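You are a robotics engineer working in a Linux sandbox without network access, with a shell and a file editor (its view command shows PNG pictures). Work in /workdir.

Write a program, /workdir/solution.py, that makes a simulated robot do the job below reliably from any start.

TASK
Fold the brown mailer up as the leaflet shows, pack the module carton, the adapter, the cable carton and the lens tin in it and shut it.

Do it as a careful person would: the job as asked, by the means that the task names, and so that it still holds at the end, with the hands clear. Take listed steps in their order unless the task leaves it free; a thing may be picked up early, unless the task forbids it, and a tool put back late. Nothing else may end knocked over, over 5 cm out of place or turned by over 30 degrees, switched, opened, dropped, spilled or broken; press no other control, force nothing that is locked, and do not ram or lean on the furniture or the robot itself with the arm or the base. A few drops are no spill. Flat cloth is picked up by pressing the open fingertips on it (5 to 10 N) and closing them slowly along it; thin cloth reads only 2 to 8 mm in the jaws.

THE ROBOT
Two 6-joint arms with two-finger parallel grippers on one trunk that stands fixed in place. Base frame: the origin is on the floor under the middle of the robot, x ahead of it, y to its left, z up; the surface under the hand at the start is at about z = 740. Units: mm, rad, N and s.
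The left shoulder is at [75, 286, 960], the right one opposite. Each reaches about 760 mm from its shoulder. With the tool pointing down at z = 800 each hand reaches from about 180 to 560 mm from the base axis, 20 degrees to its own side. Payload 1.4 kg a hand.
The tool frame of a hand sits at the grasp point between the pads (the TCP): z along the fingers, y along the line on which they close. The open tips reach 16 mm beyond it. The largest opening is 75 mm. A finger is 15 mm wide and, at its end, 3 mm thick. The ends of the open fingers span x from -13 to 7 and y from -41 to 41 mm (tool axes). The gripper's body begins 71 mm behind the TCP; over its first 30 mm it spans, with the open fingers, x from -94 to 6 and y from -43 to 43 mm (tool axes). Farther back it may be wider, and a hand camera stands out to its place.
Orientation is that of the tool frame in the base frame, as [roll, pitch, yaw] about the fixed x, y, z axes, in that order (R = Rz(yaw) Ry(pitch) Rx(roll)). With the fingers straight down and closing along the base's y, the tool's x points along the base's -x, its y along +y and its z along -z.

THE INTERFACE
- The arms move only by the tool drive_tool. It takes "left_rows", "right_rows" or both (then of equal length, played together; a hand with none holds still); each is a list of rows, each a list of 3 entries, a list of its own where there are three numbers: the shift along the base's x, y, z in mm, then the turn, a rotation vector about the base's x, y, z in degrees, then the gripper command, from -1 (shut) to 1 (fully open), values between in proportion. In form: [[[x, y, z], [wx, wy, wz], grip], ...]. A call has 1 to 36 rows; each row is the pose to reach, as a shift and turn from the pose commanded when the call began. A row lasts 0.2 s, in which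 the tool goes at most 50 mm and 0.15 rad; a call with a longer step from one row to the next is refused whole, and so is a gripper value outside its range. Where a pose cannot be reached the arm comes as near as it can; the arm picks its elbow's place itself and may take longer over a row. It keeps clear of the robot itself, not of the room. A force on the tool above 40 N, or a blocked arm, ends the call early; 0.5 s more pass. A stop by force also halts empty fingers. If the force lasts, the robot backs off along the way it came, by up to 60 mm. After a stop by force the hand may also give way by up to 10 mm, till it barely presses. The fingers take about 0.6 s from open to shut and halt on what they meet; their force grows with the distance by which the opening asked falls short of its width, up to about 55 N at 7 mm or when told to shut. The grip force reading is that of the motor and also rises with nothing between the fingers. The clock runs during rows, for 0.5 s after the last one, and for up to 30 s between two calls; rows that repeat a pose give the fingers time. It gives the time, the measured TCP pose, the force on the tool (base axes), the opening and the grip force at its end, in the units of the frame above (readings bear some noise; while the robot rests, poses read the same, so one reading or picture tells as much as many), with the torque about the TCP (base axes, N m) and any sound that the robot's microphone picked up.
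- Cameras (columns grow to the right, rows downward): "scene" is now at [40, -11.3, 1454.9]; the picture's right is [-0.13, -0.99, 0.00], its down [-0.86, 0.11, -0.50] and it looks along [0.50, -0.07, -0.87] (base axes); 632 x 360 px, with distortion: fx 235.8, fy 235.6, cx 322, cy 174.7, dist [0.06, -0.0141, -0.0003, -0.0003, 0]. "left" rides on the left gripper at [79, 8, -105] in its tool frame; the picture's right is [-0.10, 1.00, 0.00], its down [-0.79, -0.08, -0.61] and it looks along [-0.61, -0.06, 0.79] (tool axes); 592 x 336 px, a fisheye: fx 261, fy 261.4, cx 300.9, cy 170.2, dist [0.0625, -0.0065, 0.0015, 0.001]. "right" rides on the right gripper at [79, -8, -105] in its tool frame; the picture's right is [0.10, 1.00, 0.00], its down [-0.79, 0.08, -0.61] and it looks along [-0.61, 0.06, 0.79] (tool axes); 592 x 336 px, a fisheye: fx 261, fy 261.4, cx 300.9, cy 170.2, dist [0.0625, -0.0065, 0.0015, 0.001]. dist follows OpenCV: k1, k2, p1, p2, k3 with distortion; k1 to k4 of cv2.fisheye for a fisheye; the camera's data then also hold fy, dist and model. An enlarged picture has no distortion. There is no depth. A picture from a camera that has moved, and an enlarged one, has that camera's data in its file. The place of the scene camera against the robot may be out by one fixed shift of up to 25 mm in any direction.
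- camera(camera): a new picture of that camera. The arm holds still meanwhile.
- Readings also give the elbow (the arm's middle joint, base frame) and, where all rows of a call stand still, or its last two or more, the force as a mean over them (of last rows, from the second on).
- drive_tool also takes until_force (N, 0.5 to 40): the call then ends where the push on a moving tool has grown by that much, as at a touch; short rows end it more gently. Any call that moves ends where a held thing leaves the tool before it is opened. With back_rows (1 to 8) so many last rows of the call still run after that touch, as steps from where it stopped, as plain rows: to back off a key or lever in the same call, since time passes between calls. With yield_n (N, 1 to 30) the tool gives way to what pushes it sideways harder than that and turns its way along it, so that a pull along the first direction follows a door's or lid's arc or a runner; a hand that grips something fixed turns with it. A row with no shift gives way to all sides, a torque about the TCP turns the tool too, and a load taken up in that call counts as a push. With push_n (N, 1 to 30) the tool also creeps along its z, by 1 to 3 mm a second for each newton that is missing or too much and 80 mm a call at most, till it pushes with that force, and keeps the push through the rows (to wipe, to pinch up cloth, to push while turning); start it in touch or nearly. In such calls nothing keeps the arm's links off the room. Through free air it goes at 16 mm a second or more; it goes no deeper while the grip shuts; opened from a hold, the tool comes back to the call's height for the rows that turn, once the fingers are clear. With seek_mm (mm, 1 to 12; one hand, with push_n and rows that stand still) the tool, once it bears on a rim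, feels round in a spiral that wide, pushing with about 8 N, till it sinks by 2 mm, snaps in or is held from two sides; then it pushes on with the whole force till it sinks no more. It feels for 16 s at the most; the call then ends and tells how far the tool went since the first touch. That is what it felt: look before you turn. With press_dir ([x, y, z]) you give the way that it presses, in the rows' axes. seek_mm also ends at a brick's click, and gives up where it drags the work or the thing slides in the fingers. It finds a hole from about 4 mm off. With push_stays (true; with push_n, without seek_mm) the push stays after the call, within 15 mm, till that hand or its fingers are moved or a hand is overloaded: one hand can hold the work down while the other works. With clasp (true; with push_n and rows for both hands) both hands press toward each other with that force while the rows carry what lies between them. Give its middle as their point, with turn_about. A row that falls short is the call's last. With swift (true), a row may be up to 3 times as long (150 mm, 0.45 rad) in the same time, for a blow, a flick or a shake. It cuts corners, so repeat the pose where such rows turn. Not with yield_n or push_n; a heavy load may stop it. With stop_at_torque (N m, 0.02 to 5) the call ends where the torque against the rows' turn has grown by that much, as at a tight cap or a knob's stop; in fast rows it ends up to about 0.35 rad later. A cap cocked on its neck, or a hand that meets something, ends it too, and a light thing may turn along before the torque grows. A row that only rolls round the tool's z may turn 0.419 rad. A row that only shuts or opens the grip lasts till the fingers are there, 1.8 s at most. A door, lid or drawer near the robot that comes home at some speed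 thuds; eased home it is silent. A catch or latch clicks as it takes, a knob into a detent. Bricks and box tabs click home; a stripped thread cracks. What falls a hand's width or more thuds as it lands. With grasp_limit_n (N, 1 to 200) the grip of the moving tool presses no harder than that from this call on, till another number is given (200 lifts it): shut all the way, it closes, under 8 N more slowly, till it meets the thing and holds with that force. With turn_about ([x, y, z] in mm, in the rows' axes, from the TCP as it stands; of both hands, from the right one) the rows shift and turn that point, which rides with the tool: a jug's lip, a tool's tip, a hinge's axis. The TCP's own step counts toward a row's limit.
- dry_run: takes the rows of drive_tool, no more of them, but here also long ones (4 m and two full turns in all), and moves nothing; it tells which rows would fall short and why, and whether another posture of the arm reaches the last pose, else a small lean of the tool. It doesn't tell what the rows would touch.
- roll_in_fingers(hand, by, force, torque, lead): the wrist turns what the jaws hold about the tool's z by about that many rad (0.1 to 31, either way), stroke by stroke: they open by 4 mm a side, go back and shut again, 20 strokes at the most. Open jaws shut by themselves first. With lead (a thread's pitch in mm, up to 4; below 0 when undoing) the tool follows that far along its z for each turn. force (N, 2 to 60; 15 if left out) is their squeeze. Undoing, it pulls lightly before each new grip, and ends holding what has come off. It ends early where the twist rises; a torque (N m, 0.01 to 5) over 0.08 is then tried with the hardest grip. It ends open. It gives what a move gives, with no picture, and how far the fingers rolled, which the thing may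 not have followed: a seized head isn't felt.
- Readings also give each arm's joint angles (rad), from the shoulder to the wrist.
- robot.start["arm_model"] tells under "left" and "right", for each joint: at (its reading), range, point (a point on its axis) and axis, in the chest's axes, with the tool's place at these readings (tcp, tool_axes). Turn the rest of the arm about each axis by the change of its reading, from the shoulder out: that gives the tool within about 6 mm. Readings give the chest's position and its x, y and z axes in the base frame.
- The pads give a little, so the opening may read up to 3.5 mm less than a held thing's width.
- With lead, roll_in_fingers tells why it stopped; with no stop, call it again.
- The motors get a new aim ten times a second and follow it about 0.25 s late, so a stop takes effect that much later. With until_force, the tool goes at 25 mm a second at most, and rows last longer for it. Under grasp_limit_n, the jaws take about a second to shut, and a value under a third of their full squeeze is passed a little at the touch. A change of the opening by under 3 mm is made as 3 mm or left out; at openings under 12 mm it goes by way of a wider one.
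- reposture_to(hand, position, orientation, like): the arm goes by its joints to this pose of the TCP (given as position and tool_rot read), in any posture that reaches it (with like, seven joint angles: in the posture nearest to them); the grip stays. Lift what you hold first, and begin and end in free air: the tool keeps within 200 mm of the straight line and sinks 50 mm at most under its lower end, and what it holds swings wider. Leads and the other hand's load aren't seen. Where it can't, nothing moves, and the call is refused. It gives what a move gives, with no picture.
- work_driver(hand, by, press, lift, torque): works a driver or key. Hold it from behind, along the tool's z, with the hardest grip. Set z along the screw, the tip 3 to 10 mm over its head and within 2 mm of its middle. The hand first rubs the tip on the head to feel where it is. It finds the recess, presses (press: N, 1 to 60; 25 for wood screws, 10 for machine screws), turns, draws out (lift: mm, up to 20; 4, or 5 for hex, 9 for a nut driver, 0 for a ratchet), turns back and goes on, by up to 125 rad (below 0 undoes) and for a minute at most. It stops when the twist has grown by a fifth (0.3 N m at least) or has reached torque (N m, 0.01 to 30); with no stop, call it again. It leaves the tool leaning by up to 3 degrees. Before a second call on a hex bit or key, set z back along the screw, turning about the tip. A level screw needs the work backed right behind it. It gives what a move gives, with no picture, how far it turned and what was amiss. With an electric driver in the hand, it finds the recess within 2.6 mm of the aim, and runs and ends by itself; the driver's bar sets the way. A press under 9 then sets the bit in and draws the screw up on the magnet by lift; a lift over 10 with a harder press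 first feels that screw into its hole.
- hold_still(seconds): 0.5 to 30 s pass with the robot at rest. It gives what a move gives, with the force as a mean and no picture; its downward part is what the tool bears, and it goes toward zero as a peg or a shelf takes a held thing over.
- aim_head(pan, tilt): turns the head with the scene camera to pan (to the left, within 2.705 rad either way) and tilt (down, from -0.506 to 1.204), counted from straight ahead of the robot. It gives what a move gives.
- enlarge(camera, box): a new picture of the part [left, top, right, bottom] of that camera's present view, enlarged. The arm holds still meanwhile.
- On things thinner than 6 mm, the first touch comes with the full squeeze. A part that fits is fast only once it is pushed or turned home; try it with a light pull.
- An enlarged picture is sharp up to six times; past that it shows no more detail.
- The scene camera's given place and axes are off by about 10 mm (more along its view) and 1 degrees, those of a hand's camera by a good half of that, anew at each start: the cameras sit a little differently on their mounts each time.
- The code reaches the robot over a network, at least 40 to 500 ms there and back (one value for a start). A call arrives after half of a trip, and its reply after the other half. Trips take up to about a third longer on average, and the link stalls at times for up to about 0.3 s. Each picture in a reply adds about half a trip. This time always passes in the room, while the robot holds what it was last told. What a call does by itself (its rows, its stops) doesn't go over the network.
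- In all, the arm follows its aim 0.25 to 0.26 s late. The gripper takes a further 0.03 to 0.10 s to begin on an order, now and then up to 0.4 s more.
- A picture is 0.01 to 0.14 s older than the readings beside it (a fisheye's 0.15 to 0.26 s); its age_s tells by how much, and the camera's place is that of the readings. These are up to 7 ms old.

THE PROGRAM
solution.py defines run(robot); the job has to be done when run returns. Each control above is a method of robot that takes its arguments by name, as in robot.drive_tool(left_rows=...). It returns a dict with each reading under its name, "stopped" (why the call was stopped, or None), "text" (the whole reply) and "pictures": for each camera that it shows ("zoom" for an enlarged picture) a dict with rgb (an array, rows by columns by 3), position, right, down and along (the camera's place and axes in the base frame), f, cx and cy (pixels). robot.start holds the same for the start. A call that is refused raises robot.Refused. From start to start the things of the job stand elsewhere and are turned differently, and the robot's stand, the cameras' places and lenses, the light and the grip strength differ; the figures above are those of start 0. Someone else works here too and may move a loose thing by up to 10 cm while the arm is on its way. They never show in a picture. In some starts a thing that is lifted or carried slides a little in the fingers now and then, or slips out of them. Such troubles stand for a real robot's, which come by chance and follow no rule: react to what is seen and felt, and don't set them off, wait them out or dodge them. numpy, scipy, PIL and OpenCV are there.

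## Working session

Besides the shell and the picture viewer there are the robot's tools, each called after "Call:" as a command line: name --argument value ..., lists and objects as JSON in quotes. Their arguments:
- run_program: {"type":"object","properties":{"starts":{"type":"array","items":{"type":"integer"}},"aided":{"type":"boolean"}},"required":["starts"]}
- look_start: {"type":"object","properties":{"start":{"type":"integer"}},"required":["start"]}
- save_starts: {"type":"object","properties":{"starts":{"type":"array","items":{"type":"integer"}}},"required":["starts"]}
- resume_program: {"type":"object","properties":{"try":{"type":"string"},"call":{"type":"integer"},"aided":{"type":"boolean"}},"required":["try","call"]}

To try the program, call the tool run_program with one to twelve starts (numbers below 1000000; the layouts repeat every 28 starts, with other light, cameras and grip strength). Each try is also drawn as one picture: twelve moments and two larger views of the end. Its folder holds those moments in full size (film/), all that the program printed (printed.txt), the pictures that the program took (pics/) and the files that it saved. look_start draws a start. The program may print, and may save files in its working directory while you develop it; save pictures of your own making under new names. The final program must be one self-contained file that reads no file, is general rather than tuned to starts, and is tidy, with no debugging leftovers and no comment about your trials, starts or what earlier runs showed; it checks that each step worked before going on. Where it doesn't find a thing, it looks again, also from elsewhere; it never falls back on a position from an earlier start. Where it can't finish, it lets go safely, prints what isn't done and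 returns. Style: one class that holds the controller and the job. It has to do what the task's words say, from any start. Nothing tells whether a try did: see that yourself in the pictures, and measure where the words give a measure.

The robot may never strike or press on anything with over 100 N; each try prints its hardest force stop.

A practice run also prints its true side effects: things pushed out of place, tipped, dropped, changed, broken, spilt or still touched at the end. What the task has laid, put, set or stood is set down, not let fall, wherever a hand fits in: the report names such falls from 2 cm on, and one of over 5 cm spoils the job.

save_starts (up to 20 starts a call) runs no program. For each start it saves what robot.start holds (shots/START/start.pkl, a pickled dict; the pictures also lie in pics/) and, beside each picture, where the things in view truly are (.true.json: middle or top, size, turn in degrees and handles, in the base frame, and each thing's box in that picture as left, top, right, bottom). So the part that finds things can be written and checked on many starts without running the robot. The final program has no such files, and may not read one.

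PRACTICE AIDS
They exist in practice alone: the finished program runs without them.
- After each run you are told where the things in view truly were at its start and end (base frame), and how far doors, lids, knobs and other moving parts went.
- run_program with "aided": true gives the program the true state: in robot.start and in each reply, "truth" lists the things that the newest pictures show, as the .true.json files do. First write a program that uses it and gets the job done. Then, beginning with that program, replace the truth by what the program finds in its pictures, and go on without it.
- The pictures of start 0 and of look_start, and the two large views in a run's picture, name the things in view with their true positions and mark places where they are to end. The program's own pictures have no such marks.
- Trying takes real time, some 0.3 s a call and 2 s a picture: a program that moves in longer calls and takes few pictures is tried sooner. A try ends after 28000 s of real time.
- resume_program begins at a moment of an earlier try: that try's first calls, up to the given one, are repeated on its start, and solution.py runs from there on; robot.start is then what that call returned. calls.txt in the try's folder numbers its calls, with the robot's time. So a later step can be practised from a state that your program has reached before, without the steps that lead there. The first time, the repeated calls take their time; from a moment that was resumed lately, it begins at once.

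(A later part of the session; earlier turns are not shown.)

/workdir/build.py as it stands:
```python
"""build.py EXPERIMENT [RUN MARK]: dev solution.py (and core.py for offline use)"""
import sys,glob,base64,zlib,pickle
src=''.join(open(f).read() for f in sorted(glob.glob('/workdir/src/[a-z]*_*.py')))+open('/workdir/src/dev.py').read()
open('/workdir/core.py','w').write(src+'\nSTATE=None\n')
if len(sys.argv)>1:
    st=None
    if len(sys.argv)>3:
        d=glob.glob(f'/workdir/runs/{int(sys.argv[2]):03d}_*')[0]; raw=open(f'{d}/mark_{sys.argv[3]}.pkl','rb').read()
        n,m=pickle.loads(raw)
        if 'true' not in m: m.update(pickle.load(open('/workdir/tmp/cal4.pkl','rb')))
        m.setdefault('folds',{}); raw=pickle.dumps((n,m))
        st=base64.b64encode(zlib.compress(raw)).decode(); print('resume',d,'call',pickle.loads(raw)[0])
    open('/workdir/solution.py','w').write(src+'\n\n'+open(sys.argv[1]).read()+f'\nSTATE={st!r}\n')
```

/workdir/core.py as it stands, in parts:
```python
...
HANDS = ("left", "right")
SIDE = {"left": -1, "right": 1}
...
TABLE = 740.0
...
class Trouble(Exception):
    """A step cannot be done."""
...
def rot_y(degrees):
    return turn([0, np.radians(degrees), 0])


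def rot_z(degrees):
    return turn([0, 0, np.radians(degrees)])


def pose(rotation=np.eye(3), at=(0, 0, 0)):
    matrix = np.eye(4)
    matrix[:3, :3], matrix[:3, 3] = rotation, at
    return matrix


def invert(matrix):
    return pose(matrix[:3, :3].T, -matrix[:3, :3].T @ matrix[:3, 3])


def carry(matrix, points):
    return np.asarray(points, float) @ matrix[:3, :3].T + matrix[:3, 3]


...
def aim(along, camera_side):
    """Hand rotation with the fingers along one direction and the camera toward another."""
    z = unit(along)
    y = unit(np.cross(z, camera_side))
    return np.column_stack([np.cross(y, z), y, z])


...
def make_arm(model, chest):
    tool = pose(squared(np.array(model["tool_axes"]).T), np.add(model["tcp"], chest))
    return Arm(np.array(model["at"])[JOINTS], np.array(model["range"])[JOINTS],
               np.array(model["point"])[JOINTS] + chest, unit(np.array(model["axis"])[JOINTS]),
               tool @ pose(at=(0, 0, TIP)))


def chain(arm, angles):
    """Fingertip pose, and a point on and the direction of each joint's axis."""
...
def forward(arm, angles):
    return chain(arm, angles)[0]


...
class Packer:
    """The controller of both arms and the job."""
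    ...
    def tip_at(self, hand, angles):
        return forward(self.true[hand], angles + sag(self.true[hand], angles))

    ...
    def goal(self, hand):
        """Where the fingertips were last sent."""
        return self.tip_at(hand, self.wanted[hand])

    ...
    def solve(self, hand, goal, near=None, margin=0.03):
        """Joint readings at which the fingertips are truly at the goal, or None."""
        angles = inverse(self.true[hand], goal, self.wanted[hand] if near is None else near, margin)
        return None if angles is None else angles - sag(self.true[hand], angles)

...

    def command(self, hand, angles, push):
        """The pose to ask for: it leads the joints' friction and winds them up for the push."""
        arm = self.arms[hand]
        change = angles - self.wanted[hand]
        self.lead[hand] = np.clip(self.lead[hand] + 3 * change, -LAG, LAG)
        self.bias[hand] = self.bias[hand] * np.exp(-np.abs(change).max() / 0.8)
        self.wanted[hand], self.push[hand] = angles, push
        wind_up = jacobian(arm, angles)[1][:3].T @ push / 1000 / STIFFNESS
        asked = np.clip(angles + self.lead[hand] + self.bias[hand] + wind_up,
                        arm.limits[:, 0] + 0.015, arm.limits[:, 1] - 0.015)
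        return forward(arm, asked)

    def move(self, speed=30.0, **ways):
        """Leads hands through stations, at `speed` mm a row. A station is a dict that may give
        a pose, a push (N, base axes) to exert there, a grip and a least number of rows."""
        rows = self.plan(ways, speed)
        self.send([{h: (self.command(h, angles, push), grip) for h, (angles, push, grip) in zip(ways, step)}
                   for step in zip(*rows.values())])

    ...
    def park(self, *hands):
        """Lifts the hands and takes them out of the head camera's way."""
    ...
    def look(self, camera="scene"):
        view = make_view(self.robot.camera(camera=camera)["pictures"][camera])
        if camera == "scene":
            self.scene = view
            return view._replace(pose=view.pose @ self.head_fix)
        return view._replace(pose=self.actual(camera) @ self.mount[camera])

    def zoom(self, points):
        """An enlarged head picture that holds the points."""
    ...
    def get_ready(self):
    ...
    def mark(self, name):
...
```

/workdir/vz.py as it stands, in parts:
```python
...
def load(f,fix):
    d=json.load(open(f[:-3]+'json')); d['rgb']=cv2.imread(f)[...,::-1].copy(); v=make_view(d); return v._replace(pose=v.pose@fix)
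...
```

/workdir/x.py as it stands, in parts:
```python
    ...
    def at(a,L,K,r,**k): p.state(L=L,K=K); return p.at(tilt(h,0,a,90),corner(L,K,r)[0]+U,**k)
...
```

```bash
cd /workdir && sed -n '/^def experiment/,/^STATE/p' runs/024_start4/solution.py | cut -c1-260 | grep -v '^STATE'; echo -----; sed -n '/^def experiment/,$p' tmp/x_045.py; echo ----; sed -n '/^def experiment/,/^STATE/p' runs/053_start4/solution.py | cut -c1-300| grep -v '^STATE'; echo; sed -n '/^def experiment/,/^STATE/p' runs/050_start4/solution.py | cut -c1-300| grep -v '^STATE'; cat mont.py; ls shots/4 shots/4/pics 2>/dev/null
```

```text
def experiment(p):
    # floor lift and front wall
    U=68
    p.hold('left',lean(40,-100,(-1,0,0)),(-50,90),16); p.tell('hold',['left'])
    R=lean(20,0,(1,0,0)); back=Crease(np.array([U,56.5,0]),(0,-1,0),(0,0,1))
    part=p.meet_edge('right',R,0.0,(U,-113.8),(0,-1,0),3.5); p.tell('edge',['right'])
    for t,r,n,f in [(3,170,3.5,0.5),(8,170,3.5,1),(16,169,3,1.5),(30,168,2.5,1.5),(45,166,1.5,1.2),(60,160,0.5,1.2),(78,146,0.5,1.2)]:
        p.state(tilt=t,B=t); p.move(speed=5 if t<10 else 9,right=[p.on_arc(lean(min(20,90-t),0,(1,0,0)),back,t,r,part,n,f)]); p.tell(f'to {t}',['right'])
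    def pinch(floor,wall,**k):
        at=back.origin+113*swung(back,floor)[0]+33*swung(back,wall)[0]
        return p.at(lean(90-wall,0,(1,0,0)),at,**k)
    p.move(speed=8,right=[pinch(77,81,grip=-1,rows=5),dict(rows=2)]); p.tell(f'pinch {p.reading["right_finger_gap"]}',['right'])
    p.robot.hold_still(seconds=3)
    p.state(tilt=55,B=55,F=20); p.move(speed=10,right=[pinch(55,70,push=(0,0,0))]); p.tell(f'down',['right'])
    p.let_go('left',25); p.move(left=[p.at(lean(40,-90,(-1,0,0)),(-205,88,60))]); p.tell('free',['right'])
    for a,b in [(30,76),(12,83)]:
        p.state(tilt=a,B=42,F=b-a); p.move(speed=10,right=[pinch(a,b,push=(0,0,-1))]); p.tell(f'down {a}',['right'])
    p.state(tilt=0,F=90); p.move(speed=8,right=[pinch(0,90,push=(0,0,-3))]); p.tell('down',['right'])
    RL=lean(38,-85)
    p.move(left=[p.at(RL,(-205,12,85)),p.at(RL,(-60,12,80))]); p.hold("left",RL,(-50,12),14); p.tell('hold'); p.mark('upright')
    R=lean(10,0,(1,0,0)); front=Crease(np.array([U,-56.5,0]),(0,-1,0),(0,0,1)); part=pad_tip(R,0,(0,-1,0))
    p.move(speed=8,right=[p.on_arc(R,front,88,36,part,0,1,grip=0,rows=4)]); p.tell('open',['right'])
    for t,r,n,f in [(90,45,0,2.5),(105,44,0,3),(125,44,0,4),(150,44,0,5)]:
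        p.state(F=t); p.move(speed=5,right=[p.on_arc(R,front,t,r,part,n,f)]); p.tell(f'to {t} felt {p.fold_felt("right",front,part):.0f}',['right'])
    print('felt',p.press_fold('right',front,152,part)); p.tell('set',[])
    p.state(F=90); p.move(speed=8,right=[p.on_arc(R,front,t,r,part) for t,r in[(125,46),(100,48),(70,55),(65,85)]]); p.tell('done',[]); p.mark('front')
    # back wall
    def back(u): return Crease(np.array([u,56.5,0]),(0,1,0),(0,0,1))
    p.move(right=[p.at(lean(35,50),(160,-30,130),grip=-1),p.on_arc(lean(58,60),back(165),30,188)]); 
    p.let_go('left',75); p.move(left=[p.at(lean(45,-80),(-125,-15,75))]); p.hold('left',lean(45,-80),(-125,-15),14); p.tell('hold',['left']); p.mark('half')
    p.move(speed=12,right=[p.on_arc(lean(58,60),back(110),25,190),p.on_arc(lean(58,62),back(56),25,190)]); p.tell('hook',['right'])
    for t,r,u,l,b,f in [(42,188,56,58,68,0.3),(60,184,56,58,78,0.7),(85,182,56,55,90,1.2),(108,175,50,45,90,1.5),(118,110,20,35,90,2.5),(135,100,10,35,90,3),(146,75,10,35,90,4.5),(150,46,10,35,90,7)]:
        p.state(B=t+3); p.move(speed=10,right=[p.on_arc(lean(l,b),back(u),t,r,onward=f)]); p.tell(f'to {t} felt {p.fold_felt("right",back(u)):.0f}',['right'])
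    print('felt',p.press_fold('right',back(10),150)); p.tell('set',[])
    p.state(B=88); p.move(speed=10,right=[p.on_arc(lean(35,90),back(u),t,r) for t,r,u in [(125,50,10),(100,60,20),(70,70,40)]]+[p.at(lean(35,80),(190,100,70))]); p.tell('done',[]); p.mark('back')
    p.let_go('left',75); p.park(); p.tell('end',[],pic=True); p.mark('walls')

-----
def experiment(p):
    p.state(F=80,B=80,lfe=-9,rfe=-9,lbe=-9,rbe=-9)
    steady(p,'left'); ears(p,'right'); p.move(right=[p.at(tilt('right',30,15),(190,-20,110))]); aside(p,'left'); p.mark('earsr')
    steady(p,'right'); ears(p,'left'); nudges(p,'left'); p.mark('nudged'); p.state(F=86,B=86)
    roll(p,'left'); aside(p,'left'); aside(p,'right'); p.mark('left')
    steady(p,'left'); roll(p,'right'); aside(p,'right')
    aside(p,'left'); p.park(); p.tell('end',[],pic=True); p.mark('end')
----
def experiment(p):
    p.state(**TRAY,lW=95,rW=95); p.folds=folds(**TRAY,lW=95,rW=95,K=0)
    p.park(); p.inspect(folds(L=(-20,40),lW=(50,130),rW=(50,130)))
    p.move(right=[p.at(tilt('right',10,45,60),(80,-60,170))]); steady_wall(p,'left'); tuck(p,'right'); p.folds['tuck']=45
    p.move(right=[p.at(tilt('right',10,45,60),(140,-60,200))]); B=p.box; p.inspect(folds(L=(-20,40),K=(0,90))); p.mark('tuck')
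    shut(p,'right')
    p.let_go('left'); p.park(); p.robot.hold_still(seconds=10); p.folds.update(folds(L=88,K=90)); p.inspect(folds(L=(30,92),K=(0,110))); p.tell('end',[]); p.mark('end')


def experiment(p):
    p.state(**TRAY)
    steady(p,'left'); wing(p,'right'); p.move(right=[p.at(tilt('right',30,15),(190,-20,110))]); aside(p,'left')
    R=tilt('right',12,24); p.move(right=[p.at(R,(25,-30,130),grip=-1)]); p.hold('right',R,(12,-12),14); wing(p,'left'); p.let_go('right',75); p.mark('wings')
    if p.robot.truth and min(p.robot.known['lW'],p.robot.known['rW'])<87: return
    p.move(right=[p.at(tilt('right',10,45,60),(80,-60,170))]); steady_wall(p,'left'); tuck(p,'right'); p.mark('tuck'); shut(p,'right')
    p.let_go('left'); p.park(); p.robot.hold_still(seconds=10); p.tell('end',[],pic=True); p.mark('end')

import cv2, numpy as np, sys
def mont(files,cols,out,scale=1,labels=None):
    ims=[cv2.imread(f) if isinstance(f,str) else f for f in files]
    h=max(i.shape[0] for i in ims); w=max(i.shape[1] for i in ims)
    rows=(len(ims)+cols-1)//cols
    M=np.zeros((rows*h,cols*w,3),np.uint8)
    for k,i in enumerate(ims):
        i=i.copy()
        if labels: cv2.putText(i,str(labels[k]),(5,20),0,0.7,(0,255,255),2)
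        M[(k//cols)*h:(k//cols)*h+i.shape[0],(k%cols)*w:(k%cols)*w+i.shape[1]]=i
    if scale!=1: M=cv2.resize(M,None,fx=scale,fy=scale,interpolation=cv2.INTER_AREA if scale<1 else cv2.INTER_CUBIC)
    cv2.imwrite(out,M)
shots/4:
pics
start.pkl

shots/4/pics:
000_left.json
000_left.png
000_left.true.json
000_right.json
000_right.png
000_right.true.json
000_scene.json
000_scene.png
000_scene.true.json
```

```bash
cd /workdir && python3 - <<'E'
import json,glob
f=sorted(glob.glob('shots/4/**/*scene*.true.json',recursive=True)+glob.glob('pics/*4*scene*.true.json'))
print(f[:3])
d=json.load(open(f[0]))
for x in (d if isinstance(d,list) else d['things']):
    print(str(x)[:330])
E
sed -n '/^def experiment/,/^STATE/p' runs/016_start4/solution.py | cut -c1-260 | grep -v '^STATE'; cat runs/016_start4/printed.txt | head -30; cat runs/024_start4/printed.txt
```

```text
['shots/4/pics/000_scene.true.json']
{'name': 'brown mailer', 'centre': [469.0, -13.0, 741.0], 'size': [196.0, 113.0, 3.0], 'yaw': -95.0, 'tilt': 0, 'foot_top_z': [740.0, 743.0], 'box': [271, 173, 345, 210]}
{'name': 'module carton', 'centre': [560.0, 412.0, 752.0], 'size': [42.0, 66.0, 24.0], 'yaw': -91.0, 'tilt': 0, 'foot_top_z': [740.0, 764.0], 'box': [143, 159, 165, 183]}
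{'name': 'brown mailer inside', 'top': [473.0, -14.0, 743.0], 'size': [152.0, 86.0], 'yaw': -95.0}
{'name': 'adapter', 'centre': [460.0, 298.0, 749.0], 'size': [40.0, 58.0, 18.0], 'yaw': -128.0, 'tilt': 0, 'foot_top_z': [740.0, 758.0], 'box': [179, 188, 207, 213]}
{'name': 'cable carton', 'centre': [516.0, -383.0, 748.0], 'size': [38.0, 58.0, 17.0], 'yaw': 75.0, 'tilt': 0, 'foot_top_z': [740.0, 757.0], 'box': [427, 157, 443, 179]}
{'name': 'lens tin', 'centre': [606.0, -279.0, 750.0], 'size': [38.0, 38.0, 20.0], 'yaw': -121.0, 'tilt': 0, 'foot_top_z': [740.0, 760.0], 'box': [387, 139, 400, 152]}
{'name': 'brown mailer left front ear', 'centre': [395.0, 113.0, 741.0], 'handles': [[401.0, 133.0, 741.0]], 'moves': 'turns', 'axis': [1.0, -0.09, 0.0], 'pivot': [391.0, 89.0, 741.0], 'now': -0.0, 'shut_open': [90.0, 0.0], 'box': [252, 209, 273, 229]}
{'name': 'brown mailer left inner wall', 'centre': [486.0, 177.0, 741.0], 'handles': [[487.0, 198.0, 741.0]], 'moves': 'turns', 'axis': [1.0, -0.09, 0.0], 'pivot': [483.0, 149.0, 741.0], 'now': 0.0, 'shut_open': [90.0, 0.0], 'box': [227, 174, 253, 207]}
{'name': 'brown mailer left wall top', 'centre': [483.0, 146.0, 741.0], 'moves': 'turns', 'axis': [1.0, -0.09, 0.0], 'pivot': [482.0, 142.0, 741.0], 'now': 0.0, 'shut_open': [90.0, 0.0], 'box': [247, 174, 256, 207]}
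{'name': 'brown mailer left outer wall', 'centre': [480.0, 114.0, 741.0], 'moves': 'turns', 'axis': [1.0, -0.09, 0.0], 'pivot': [477.0, 85.0, 741.0], 'now': -0.0, 'shut_open': [90.0, 0.0], 'box': [249, 172, 275, 209]}
{'name': 'brown mailer front wall', 'centre': [384.0, -6.0, 741.0], 'moves': 'turns', 'axis': [0.09, 1.0, 0.0], 'pivot': [412.0, -8.0, 741.0], 'now': 0.0, 'shut_open': [90.0, 0.0], 'box': [270, 208, 345, 230]}
{'name': 'brown mailer left back ear', 'centre': [563.0, 98.0, 741.0], 'handles': [[561.0, 118.0, 741.0]], 'moves': 'turns', 'axis': [1.0, -0.09, 0.0], 'pivot': [563.0, 73.0, 741.0], 'now': 0.0, 'shut_open': [90.0, 0.0], 'box': [259, 158, 279, 173]}
{'name': 'brown mailer back wall', 'centre': [554.0, -21.0, 741.0], 'moves': 'turns', 'axis': [-0.09, -1.0, 0.0], 'pivot': [525.0, -18.0, 741.0], 'now': -0.0, 'shut_open': [90.0, 0.0], 'box': [277, 157, 342, 175]}
{'name': 'brown mailer right front ear', 'centre': [374.0, -125.0, 741.0], 'handles': [[376.0, -145.0, 741.0]], 'moves': 'turns', 'axis': [-1.0, 0.09, 0.0], 'pivot': [374.0, -100.0, 741.0], 'now': -0.0, 'shut_open': [90.0, 0.0], 'box': [343, 211, 364, 229]}
{'name': 'brown mailer left lid wing', 'centre': [648.0, 79.0, 741.0], 'handles': [[661.0, 98.0, 741.0]], 'moves': 'turns', 'axis': [1.0, -0.09, 0.0], 'pivot': [643.0, 58.0, 741.0], 'now': 0.0, 'shut_open': [90.0, 0.0], 'box': [267, 131, 284, 157]}
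{'name': 'brown mailer right inner wall', 'centre': [451.0, -204.0, 741.0], 'handles': [[450.0, -225.0, 741.0]], 'moves': 'turns', 'axis': [-1.0, 0.09, 0.0], 'pivot': [454.0, -176.0, 741.0], 'now': 0.0, 'shut_open': [90.0, 0.0], 'box': [366, 176, 390, 209]}
def experiment(p):
    st=mkst(p)
    R={h:aim((0,0.25,-1),(0,-1,0)) for h in HANDS}
    p.move(**{h:[st(R[h],(SIDE[h]*185,72,50),grip=-1),st(R[h],(SIDE[h]*185,72,8))] for h in HANDS})
    p.move(speed=5,**{h:[st(R[h],(SIDE[h]*185,70,-2))] for h in HANDS})
    p.box=pose(rot_z(-90),(424,-12,p.box[2,3]))
    p.move(speed=5,**{h:[st(R[h],(SIDE[h]*185,55,-2)),st(R[h],(SIDE[h]*185,66,10))] for h in HANDS})
    refit(p); p.mark('edge')
    RL=aim((0.6,0,-1),(0,-1,0.)); RL=aim((0.6,0,-1),(-1,0,0.))
    RR=aim((-0.45,0.55,-1),(1,0,0))
    u=60
    p.move(left=[st(RL,(-50,30,50),grip=-1),st(RL,(-50,30,14))],right=[st(RR,(u,-135,40),grip=-1),st(RR,(u,-135,-18))])
    p.move(speed=5,left=[st(RL,(-50,30,4)),st(RL,(-50,30,4),push=(0,0,-12))]); p.tell('hold',['left']); p.mark('hold')
    def at(t):
        c,s=np.cos(np.radians(t)),np.sin(np.radians(t))
        a=np.array([u,-56.5-57.3*c-1.5*s,57.3*s-1.5*c])+14*RR[:,2]+(0,-4,-2)
        b=np.array([u-6,-56.5-44*c-4*s,44*s-4*c])
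        k=np.clip((t-40)/25,0,1); return st(RR,a*(1-k)+b*k)
    now=0
    p.move(speed=6,right=[at(-3)])
    for t in (10,20,35,50,70,90,110,130):
        p.state(F=t); p.move(speed=6,right=[at(a) for a in np.linspace(now,t,6)[1:]]); p.tell(f'to {t}',['right'])
        now=max(-5,t-60); p.move(speed=8,right=[at(a) for a in np.linspace(t,now,6)[1:]]); p.tell(f'   back',[])
    p.robot.hold_still(seconds=5); p.tell('later',[])
    p.move(left=[dict(push=(0,0,0))]); p.park(); p.tell('end',[],True); p.mark('end')

[35] box True [426.53, -15.65, 741.5] -90.49
MARK edge call 35 clock 57.9
[37] hold:  box[416.0,-14.0,741.0] -90 t0 | l at[-52.8,27.7,2.8] err[-2.8,-2.3,-1.2] F[0,-2,14]
MARK hold call 37 clock 64.7
[39] to 10: F=2 box[416.0,-14.0,741.0] -90 t0 | r at[55.3,-113.6,-8.0] err[0.4,-2.6,-3.0] F[-1,-2,-5]
[40]    back:  box[416.0,-14.0,741.0] -90 t0
[41] to 20: F=4 box[416.0,-14.0,741.0] -90 t0 | r at[55.7,-115.2,1.2] err[0.8,-6.6,-3.6] F[-1,-2,-7]
[42]    back:  box[416.0,-14.0,741.0] -90 t0
[43] to 35: F=1 box[416.0,-14.0,741.0] -90 t0 | r at[52.0,-103.2,17.9] err[-2.9,-1.1,-0.3] F[-1,-1,-2]
[44]    back: B=5 F=-23 lO=1 rO=1 rfe=2 box[414.0,-14.0,746.0] -90 t5
[45] to 50: B=1 F=-3 lO=1 lfe=1 rO=1 rfe=1 box[415.0,-14.0,742.0] -90 t1 | r at[53.5,-88.9,30.7] err[-1.1,1.6,0.5] F[0,0,-1]
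[46]    back: B=5 F=-22 lO=1 lfe=1 rO=1 rfe=3 box[414.0,-14.0,746.0] -90 t5
[47] to 70: B=1 F=-4 lO=1 lfe=1 rO=1 rfe=1 box[415.0,-14.0,742.0] -90 t1 | r at[52.7,-75.4,41.6] err[-1.4,-0.1,1.6] F[3,-3,0]
[48]    back: B=2 F=-8 lO=1 lfe=1 rO=1 rfe=2 box[415.0,-14.0,743.0] -90 t2
[49] to 90: B=1 F=-3 lO=1 lfe=1 rO=1 rfe=1 box[415.0,-14.0,742.0] -90 t1 | r at[53.3,-62.4,43.4] err[-0.7,-1.9,-0.6] F[3,-4,1]
[50]    back: B=1 F=-3 lO=1 lfe=1 rO=1 rfe=1 box[415.0,-14.0,742.0] -90 t1
[51] to 110: F=-3 lO=1 lfe=1 rO=1 rfe=1 box[415.0,-14.0,742.0] -90 t1 | r at[52.9,-46.8,41.9] err[-1.1,-1.6,-0.8] F[1,-2,0]
[52]    back: F=-3 lO=1 lfe=1 rO=1 rfe=1 box[415.0,-14.0,742.0] -90 t1
[53] to 130: F=-3 lO=1 lfe=1 rO=1 rfe=1 box[415.0,-14.0,742.0] -90 t1 | r at[51.8,-30.1,37.6] err[-2.2,1.2,1.3] F[0,-2,1]
[54]    back: F=-3 lfe=1 rO=1 rfe=1 box[415.0,-14.0,742.0] -90 t1
[55] later: F=-3 lfe=1 rO=1 rfe=1 box[415.0,-14.0,742.0] -90 t1
Traceback (most recent call last):
  File "solution.py", line 585, in run
    experiment(p)
    ~~~~~~~~~~^^^
  File "solution.py", line 639, in experiment
    p.move(left=[dict(push=(0,0,0))]); p.park(); p.tell('end',[],True); p.mark('end')
    ~~~~~~^^^^^^^^^^^^^^^^^^^^^^^^^^^
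  File "solution.py", line 369, in move
    self.send(asked)
[37] hold:  box[416.0,-14.0,742.0] -90 t0 | l at[-50.9,87.9,3.4] err[-0.9,-2.0,-0.2] F[-2,0,19]
[39] edge:  box[416.0,-14.0,742.0] -90 t0 | r at[65.8,-94.4,2.7] err[-2.2,1.5,-2.8] F[2,-3,1]
[40] to 3: B=4 F=1 box[416.0,-14.0,746.0] -90 t4 | r at[66.3,-93.3,15.9] err[-1.7,2.2,2.0] F[-3,0,-2]
[41] to 8: B=8 F=2 lO=1 box[416.0,-14.0,749.0] -90 t8 | r at[66.4,-91.4,29.1] err[-1.6,2.8,0.4] F[0,-4,-1]
[42] to 16: B=15 F=5 lO=1 box[418.0,-14.0,757.0] -90 t16 | r at[67.5,-85.7,53.3] err[-0.5,2.8,1.6] F[-1,-2,-2]
[43] to 30: B=28 F=5 lO=1 box[423.0,-15.0,769.0] -90 t29 | r at[68.0,-69.4,89.8] err[-0.0,2.5,0.6] F[0,-2,-4]
[44] to 45: B=41 F=5 lO=1 box[431.0,-15.0,779.0] -90 t42 | r at[69.1,-46.2,120.6] err[1.1,-2.1,-2.2] F[3,-4,-4]
[45] to 60: B=55 F=5 lO=1 box[441.0,-15.0,788.0] -90 t55 | r at[69.4,-15.0,145.4] err[1.4,-8.1,1.1] F[3,-6,0]
[46] to 78: B=74 F=4 lO=1 box[458.0,-15.0,796.0] -89 t74 | r at[69.3,39.2,149.8] err[1.3,-4.0,3.4] F[2,-5,1]
[47] pinch 2.5: B=76 F=4 lO=1 box[460.0,-15.0,796.0] -89 t76 | r at[68.2,27.1,143.1] err[0.2,1.2,0.4] F[2,-1,0]
[49] down: B=59 F=8 box[444.0,-15.0,791.0] -90 t59 | r at[67.8,-11.6,128.8] err[-0.2,8.0,5.2] F[-1,3,1]
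[51] free: F=8 box[444.0,-15.0,791.0] -90 t59 | r at[67.3,-12.7,128.7] err[-0.7,6.9,5.1] F[-1,2,0]
[52] down 30: F=42 box[425.0,-14.0,772.0] -90 t32 | r at[67.6,-47.2,92.2] err[-0.4,2.1,3.7] F[0,-1,4]
[53] down 12: F=69 box[417.0,-14.0,754.0] -90 t13 | r at[67.4,-58.2,58.0] err[-0.6,-0.1,1.7] F[2,-4,2]
[54] down: F=89 box[416.0,-14.0,741.0] -90 t0 | r at[66.4,-57.1,33.8] err[-1.6,-0.6,0.8] F[2,-4,4]
[57] hold: B=36 F=89 box[416.0,-14.0,741.0] -90 t0 | l at[-51.3,9.3,-0.4] err[-1.2,-2.7,-3.9] F[-1,1,16] | r at[66.9,-56.8,33.3] err[-1.1,-0.3,0.3] F[0,-1,2]
MARK upright call 57 clock 108.7
[58] open: B=36 F=77 box[416.0,-14.0,741.0] -90 t0 | r at[69.8,-46.7,33.7] err[1.8,-6.2,-5.5] F[3,-4,-1]
[59] to 90 felt 88: B=35 F=82 box[417.0,-15.0,741.0] -89 t0 | r at[69.9,-40.4,44.6] err[1.9,-1.1,-3.7] F[-1,-1,-3]
[60] to 105 felt 98: B=35 F=90 box[418.0,-15.0,741.0] -89 t0 | r at[69.9,-33.7,45.0] err[1.9,-5.8,-1.1] F[3,-7,2]
[61] to 125 felt 121: B=35 F=114 box[418.0,-15.0,741.0] -89 t0 | r at[69.5,-16.4,42.0] err[1.4,-2.6,1.9] F[2,-6,3]
[62] to 150 felt 142: B=35 F=137 lfe=-4 rfe=-4 box[418.0,-15.0,741.0] -89 t0 | r at[69.5,-3.7,31.7] err[1.5,-3.3,5.1] F[4,-7,10]
[62]    short 10.15 5.0
[63]    short 7.93 6.62
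[64]    short 7.3 7.89
[65]    short 5.65 9.06
[66]    short 4.69 9.96
felt 148.91423448272715
[68] set: B=35 F=144 lfe=-22 rfe=-22 box[418.0,-15.0,741.0] -89 t0
[69] done: B=35 F=86 lfe=-9 rfe=-9 box[418.0,-15.0,741.0] -89 t0
MARK front call 69 clock 131.9
[74] hold: B=35 F=86 lfe=-9 box[418.0,-15.0,741.0] -89 t0 | l at[-127.3,-18.3,-0.2] err[-2.3,-3.3,-3.7] F[-1,2,14]
MARK half call 74 clock 146.7
[75] hook: F=86 lfe=-9 box[418.0,-15.0,742.0] -89 t0 | r at[55.9,230.5,78.2] err[-0.1,1.1,-0.7] F[2,-6,1]
[76] to 42 felt 42: F=86 L=2 lO=2 lfe=-9 box[418.0,-15.0,745.0] -89 t2 | r at[56.9,195.6,122.8] err[0.9,-1.6,-1.9] F[-1,10,-2]
[77] to 60 felt 60: F=86 L=4 lO=2 lfe=-9 box[418.0,-15.0,745.0] -89 t2 | r at[57.0,148.0,154.6] err[1.0,-1.8,-4.0] F[0,-8,-1]
[78] to 85 felt 86: F=86 L=7 lO=2 lbe=-2 lfe=-9 box[418.0,-15.0,746.0] -89 t2 | r at[56.3,70.5,174.6] err[0.3,-3.3,-6.6] F[1,6,0]
[79] to 108 felt 108: F=86 L=7 lO=2 lbe=-2 lfe=-9 box[418.0,-15.0,745.0] -89 t2 | r at[50.1,4.5,163.4] err[0.1,0.7,-3.5] F[0,3,-1]
[80] to 118 felt 122: B=122 L=7 lbe=-1 lfe=-9 box[418.0,-15.0,741.0] -89 t0 | r at[21.2,-0.3,94.7] err[1.2,-6.5,-3.1] F[0,5,0]
[81] to 135 felt 138: B=137 F=86 L=9 lbe=-2 lfe=-9 box[418.0,-15.0,741.0] -89 t0 | r at[10.9,-17.2,69.4] err[0.9,-4.1,-2.4] F[-1,6,2]
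[82] to 146 felt 146: B=141 F=86 L=20 lbe=-7 lfe=-9 box[418.0,-15.0,741.0] -89 t0 | r at[8.7,-12.4,48.7] err[-1.3,-7.6,5.5] F[1,-1,6]
[83] to 150 felt 149: B=144 F=85 L=17 lbe=-14 lfe=-9 box[418.0,-15.0,741.0] -89 t0 | r at[8.8,-13.9,44.5] err[-1.2,-31.3,20.2] F[4,-4,15]
[83]    short 1.23 7.0
felt 149.58493587719437
[84] set: B=146 F=84 L=13 lbe=-23 lfe=-9 box[418.0,-15.0,741.0] -89 t0
[85] done: lbe=-9 lfe=-9 rbe=-9 box[418.0,-15.0,741.0] -89 t0
MARK back call 85 clock 178.2
[88] end: lfe=-9 rfe=-9 box[418.0,-15.0,742.0] -89 t0
MARK walls call 88 clock 184.1
real time 113 cpu 1
```

```bash
cd /workdir && python3 - <<'E'
import json,glob,collections
c=collections.Counter()
for f in glob.glob('shots/*/pics/*.true.json'):
    d=json.load(open(f))
    for x in (d if isinstance(d,list) else d['things']):
        if not x['name'].startswith('brown'): c[x['name']]+=1
print(c)
for s in range(28):
    d=json.load(open(f'shots/{s}/pics/000_scene.true.json')); d=d if isinstance(d,list) else d['things']
    print(s,' '.join(f"{x['name'][:3]}({x['centre'][0]:.0f},{x['centre'][1]:.0f},{x['yaw']:.0f})" for x in d if 'size' in x and 'centre' in x))
E
python3 - <<'E'
import pickle,numpy as np
d=pickle.load(open('/workdir/shots/4/start.pkl','rb'))
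print(np.round(d['arm_model']['left']['range'],2).tolist())
E
```

```text
Counter({'module carton': 84, 'adapter': 84, 'cable carton': 84, 'lens tin': 84, 'power plug': 63, 'power lead': 45})
0 bro(531,-45,105) mod(432,346,-134) ada(611,278,-99) cab(369,-280,-149) len(402,-369,123)
1 bro(480,-51,58) mod(521,236,-141) ada(720,74,66) cab(653,-279,140) len(410,-397,-25)
2 bro(387,106,-92) mod(273,311,36) ada(570,326,91) cab(593,-310,123) len(362,-304,119)
3 bro(529,52,124) mod(658,346,-87) ada(515,348,177) cab(536,-235,-141) len(376,-201,117)
4 bro(469,-13,-95) mod(560,412,-91) ada(460,298,-128) cab(516,-383,75) len(606,-279,-121)
5 bro(468,42,162) mod(527,389,-85) ada(626,237,63) cab(334,-318,-13) len(512,-352,46) pow(519,532,-90) pow(519,483,-90) pow(519,578,-90)
6 bro(472,-78,-90) mod(427,249,-25) ada(521,197,169) cab(583,-457,169) len(603,-331,-129)
7 bro(457,-149,-82) mod(434,144,95) ada(546,165,-14) cab(726,-362,-165) len(604,-345,-71) pow(569,428,-90) pow(569,382,-90) pow(569,477,-90) pow(569,333,-90) pow(569,525,-90)
8 bro(427,-63,-66) mod(479,312,-51) ada(631,172,-152) cab(369,-303,-142) len(554,-407,12)
9 bro(463,132,-103) mod(468,423,-69) ada(640,329,-134) cab(614,-194,-68) len(389,-272,19)
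10 bro(388,-138,-92) mod(289,73,165) ada(425,251,145) cab(478,-383,-80) len(605,-340,-90)
11 bro(473,-18,-66) mod(517,203,148) ada(624,375,-36) cab(542,-405,-18) len(715,-155,-31)
12 bro(468,-203,-28) mod(370,248,118) ada(593,324,85) cab(667,-380,-92) len(345,-362,-92)
13 bro(503,30,37) mod(586,377,-170) ada(720,334,64) cab(665,-188,9) len(520,-236,-85)
14 bro(437,32,-74) mod(524,287,164) ada(354,341,119) cab(626,-132,-116) len(447,-262,-24)
15 bro(453,117,-70) mod(354,468,-14) ada(657,350,175) cab(403,-214,49) len(518,-149,109)
16 bro(460,-132,-102) mod(512,175,-67) ada(437,285,98) cab(425,-464,-133) len(522,-396,156) pow(519,478,-90) pow(519,432,-90) pow(519,527,-90) pow(519,383,-90)
17 bro(451,-11,-107) mod(643,140,-127) ada(482,271,36) cab(568,-377,-177) len(453,-361,60)
18 bro(481,3,-91) mod(364,194,-56) ada(375,317,77) cab(551,-321,179) len(412,-327,-11)
19 bro(462,-112,-107) mod(519,193,135) ada(374,109,-107) cab(600,-405,180) len(423,-390,-129)
20 bro(370,-34,-82) mod(398,260,-173) ada(593,224,175) cab(380,-377,88) len(603,-204,48)
21 bro(389,-119,-108) mod(498,149,-65) ada(727,163,147) cab(517,-385,-88) len(450,-445,-79) pow(519,428,-90) pow(519,477,-90) pow(519,382,-90) pow(519,525,-90)
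22 bro(412,-28,-84) mod(461,290,171) ada(561,253,-27) cab(342,-373,-92) len(613,-226,114)
23 bro(446,-72,-66) mod(473,197,-71) ada(607,213,46) cab(671,-278,-119) len(413,-322,152) pow(519,428,-90) pow(519,477,-90) pow(519,382,-90) pow(519,525,-90) pow(519,333,-90)
24 bro(391,20,-35) mod(301,265,90) ada(377,453,-159) cab(497,-197,-33) len(316,-177,172)
25 bro(441,19,-76) mod(426,339,44) ada(510,243,-102) cab(413,-360,-101) len(503,-301,-3)
26 bro(449,66,-94) mod(530,408,-109) ada(663,355,122) cab(625,-183,-25) len(552,-140,-57)
27 bro(410,-9,-69) mod(495,318,120) ada(598,270,-57) cab(584,-377,13) len(455,-285,-86)
[[-2.58, 3.02], [-1.54, 2.06], [0.0, 0.0], [0.03, 3.05], [-1.54, 1.54], [0.03, 3.11], [-2.06, 2.06]]
```

```bash
cd /workdir && cp x.py tmp/x_054.py && python3 - <<'E'
s=open('src/b_ctl.py').read()
s=s.replace('''    def command(self, hand, angles, push):''','''    def posture(self, hand, goal, margin=0.08):
        """Joint readings for a pose anywhere about the table, or None."""
        arm = self.true[hand]
        wrist = carry(goal, (-44, 0, -183)) - arm.points[0]
        bearing = np.arctan2(wrist[1], wrist[0])
        seed = np.array([arm.at[0] + (bearing - self.zero_bearing[hand]) * arm.axes[0, 2], 0.9, 1.4, 0.8, 1.57, 0])
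        twist = invert(forward(arm, seed)) @ goal
        seed[5] = np.arctan2(twist[1, 0] - twist[0, 1], twist[0, 0] + twist[1, 1]) * (arm.axes[5] @ arm.tip[:3, 2])
        return self.solve(hand, goal, np.clip(seed, *arm.limits.T), margin)

    def route(self, hand, goal, count=6):
        """Stations that lead through free air to a pose, by turning all joints evenly."""
        start, end = self.wanted[hand], self.posture(hand, goal, 0.03)
        if end is None:
            raise Trouble(f"the {hand} hand cannot reach {np.round(goal[:3, 3])}")
        way = [self.tip_at(hand, start + (end - start) * share) for share in np.arange(1, count) / count]
        for place, height in zip(way, np.linspace(self.goal(hand)[2, 3], goal[2, 3], count + 1)[1:]):
            place[2, 3] = max(place[2, 3], height)
        return [dict(pose=place) for place in way + [goal]]

    def command(self, hand, angles, push):''')
open('src/b_ctl.py','w').write(s)
E
python3 build.py; python3 - <<'E'
from core import *
import pickle
np.set_printoptions(precision=2,suppress=True,linewidth=200)
d=pickle.load(open('/workdir/shots/4/start.pkl','rb'))
for h in HANDS:
    a=make_arm(d['arm_model'][h],np.array(d['chest position']))
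    print(a.at,a.points,a.axes,a.tip,sep='\n')
    t,P,A=chain(a,np.array([0,0.9,1.4,0.8,1.57,0])); print(t,P,A)
    t,P,A=chain(a,np.array([0.3,0.9,1.4,0.8,1.57,0.5])); print(t)
E
```

```text
[0.34 0.32 1.56 1.26 1.58 0.34]
[[  60.1  300.   919.4]
 [  78.9  293.2  960.3]
 [ 158.2  264.8 1210.5]
 [ 395.   179.9 1192. ]
 [ 431.9  166.7 1117.8]
 [ 394.7  180.2 1082.7]]
[[ 0.    0.   -1.  ]
 [ 0.34  0.94  0.  ]
 [ 0.34  0.94  0.  ]
 [ 0.34  0.94  0.  ]
 [ 0.94 -0.34 -0.  ]
 [ 0.   -0.01  1.  ]]
[[ -1.     0.    -0.   350.36]
 [  0.     1.     0.01 181.09]
 [  0.     0.01  -1.   935.8 ]
 [  0.     0.     0.     1.  ]]
[[ -1.    -0.     0.04 476.29]
 [ -0.     1.    -0.   299.85]
 [ -0.04  -0.    -1.   748.03]
 [  0.     0.     0.     1.  ]] [[  60.1   300.    919.4 ]
 [  80.09  299.95  960.3 ]
 [ 286.88  299.99 1124.42]
 [ 509.56  300.02 1005.94]
 [ 552.09  300.05  933.6 ]
 [ 514.16  300.    896.73]] [[ 0.    0.   -1.  ]
 [-0.    1.    0.  ]
 [-0.    1.    0.  ]
 [-0.    1.    0.  ]
 [ 1.    0.    0.04]
 [-0.04  0.    1.  ]]
[[ -0.98  -0.2    0.04 456.58]
 [ -0.2    0.98  -0.01 155.12]
 [ -0.04  -0.02  -1.   748.27]
 [  0.     0.     0.     1.  ]]
[-0.58  0.09  1.84  1.2   1.58 -0.57]
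[[  60.1 -300.   919.4]
 [  76.9 -310.9  960.3]
 [  97.1 -324.1 1223.2]
 [ 306.7 -460.9 1191.9]
 [ 340.3 -482.9 1118.3]
 [ 307.3 -461.8 1082.6]]
[[ 0.    0.    1.  ]
 [ 0.55  0.84  0.  ]
 [ 0.55  0.84  0.  ]
 [ 0.55  0.84  0.  ]
 [-0.84  0.55 -0.01]
 [ 0.   -0.01 -1.  ]]
[[  -1.      0.      0.    263.53]
 [   0.      1.     -0.01 -463.62]
 [  -0.     -0.01   -1.    935.5 ]
 [   0.      0.      0.      1.  ]]
[[  -1.     -0.      0.04  476.3 ]
 [  -0.      1.      0.   -299.81]
 [  -0.04    0.     -1.    747.99]
 [   0.      0.      0.      1.  ]] [[  60.1  -300.    919.4 ]
 [  80.13 -299.95  960.3 ]
 [ 286.91 -299.95 1124.43]
 [ 509.59 -299.95 1005.94]
 [ 552.14 -300.01  933.69]
 [ 514.16 -299.98  896.73]] [[ 0.    0.    1.  ]
 [-0.    1.    0.  ]
 [-0.    1.   -0.  ]
 [-0.    1.   -0.  ]
 [-1.   -0.   -0.04]
 [ 0.04  0.   -1.  ]]
[[  -0.98    0.2     0.04  456.58]
 [   0.2     0.98    0.01 -155.07]
 [  -0.04    0.02   -1.    748.23]
 [   0.      0.      0.      1.  ]]
```

```bash
cd /workdir && python3 - <<'E'
s=open('src/b_ctl.py').read()
s=s.replace('''        bearing = np.arctan2(wrist[1], wrist[0])
        seed = np.array([arm.at[0] + (bearing - self.zero_bearing[hand]) * arm.axes[0, 2], 0.9, 1.4, 0.8, 1.57, 0])
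''','''        seed = np.array([np.arctan2(wrist[1], wrist[0]) * arm.axes[0, 2], 0.9, 1.4, 0.8, 1.57, 0])
''')
open('src/b_ctl.py','w').write(s)
E
python3 build.py; cat > t.py <<'E'
from core import *
import pickle,time
np.set_printoptions(precision=2,suppress=True,linewidth=200)
d=pickle.load(open('/workdir/shots/4/start.pkl','rb'))
class R: start=d
p=Packer(R())
rng=np.random.default_rng(0); ok=miss=0; t0=time.time(); n=0
for h in HANDS:
    for i in range(400):
        q=np.array([rng.uniform(-1,1),rng.uniform(0,1.6),rng.uniform(0.5,2.6),rng.uniform(-1.4,1.4),rng.uniform(0.5,2.6),rng.uniform(-1.95,1.95)])
        G=forward(p.arms[h],q)
        if G[2,2]>-0.45 or not 740<G[2,3]<950 or G[0,3]<250: continue
        r=p.posture(h,G,0.03)
        if r is None: miss+=1; print(h,q)
        else: ok+=1
print(ok,miss,time.time()-t0)
t0=time.time()
for i in range(20): p.posture('left',pose(aim((0,0,-1),(-1,0,0)),(800,0,750)))
print((time.time()-t0)/20)
E
python3 t.py
```

```text
117 0 0.2811906337738037
0.007968437671661378
```

```bash
cd /workdir && cat > x.py <<'E'
def experiment(p):
    import pickle
    out=[]
    def keep(kind,v): out.append((kind,tuple(v),[x for x in p.robot.truth if not x['name'].startswith('brown mailer ')]))
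    p.get_ready(); m=[x for x in p.robot.truth if x['name']=='brown mailer']; print('truth',m and (m[0]['centre'],m[0]['yaw']))
    p.park(); keep('scene',p.look()); p.mark('cal')
    for s in (1,-1):
        keep('half',p.zoom([(x,s*y,TABLE) for x in (230,790) for y in (-20,560)]))
    things={x['name']:x for o in out for x in o[2]}
    for name,h in [('module carton','left'),('adapter','left'),('cable carton','right'),('lens tin','right')]:
        t=things[name]; best=None
        for beta in (0,15,30,45,60):
            for k in range(4):
                R=rot_z(t['yaw']+90*k)@rot_y(-beta)@aim((0,0,-1),(-1,0,0)); G=pose(R,(*t['centre'][:2],TABLE+4))
                up=pose(at=(0,0,30))@G@pose(at=(0,0,-45))
                if best is None and p.posture(h,G) is not None and p.posture(h,up) is not None and abs(p.posture(h,up)[5])<1.6: best=(up,beta,k)
        if best is None: print('no grasp',name); continue
        high=pose(at=(0,0,40))@best[0]
        p.move(speed=40,**{h:p.route(h,high)+[dict(pose=best[0],grip=1),dict(rows=2)]}); keep(name,p.look(h))
        now=[x for x in p.robot.truth if x['name']==name]
        print(name,best[1:],t['centre'],now and now[0]['centre'])
        p.move(**{h:[dict(pose=high)]})
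        if name in('adapter','lens tin'): p.move(speed=40,**{h:p.route(h,pose(aim((0,0,-1),(-1,0,0)),(250,-SIDE[h]*400,TABLE+220)))})
    pickle.dump(out,open('views.pkl','wb'))
E
python3 build.py x.py
```

```text
(no output)
```

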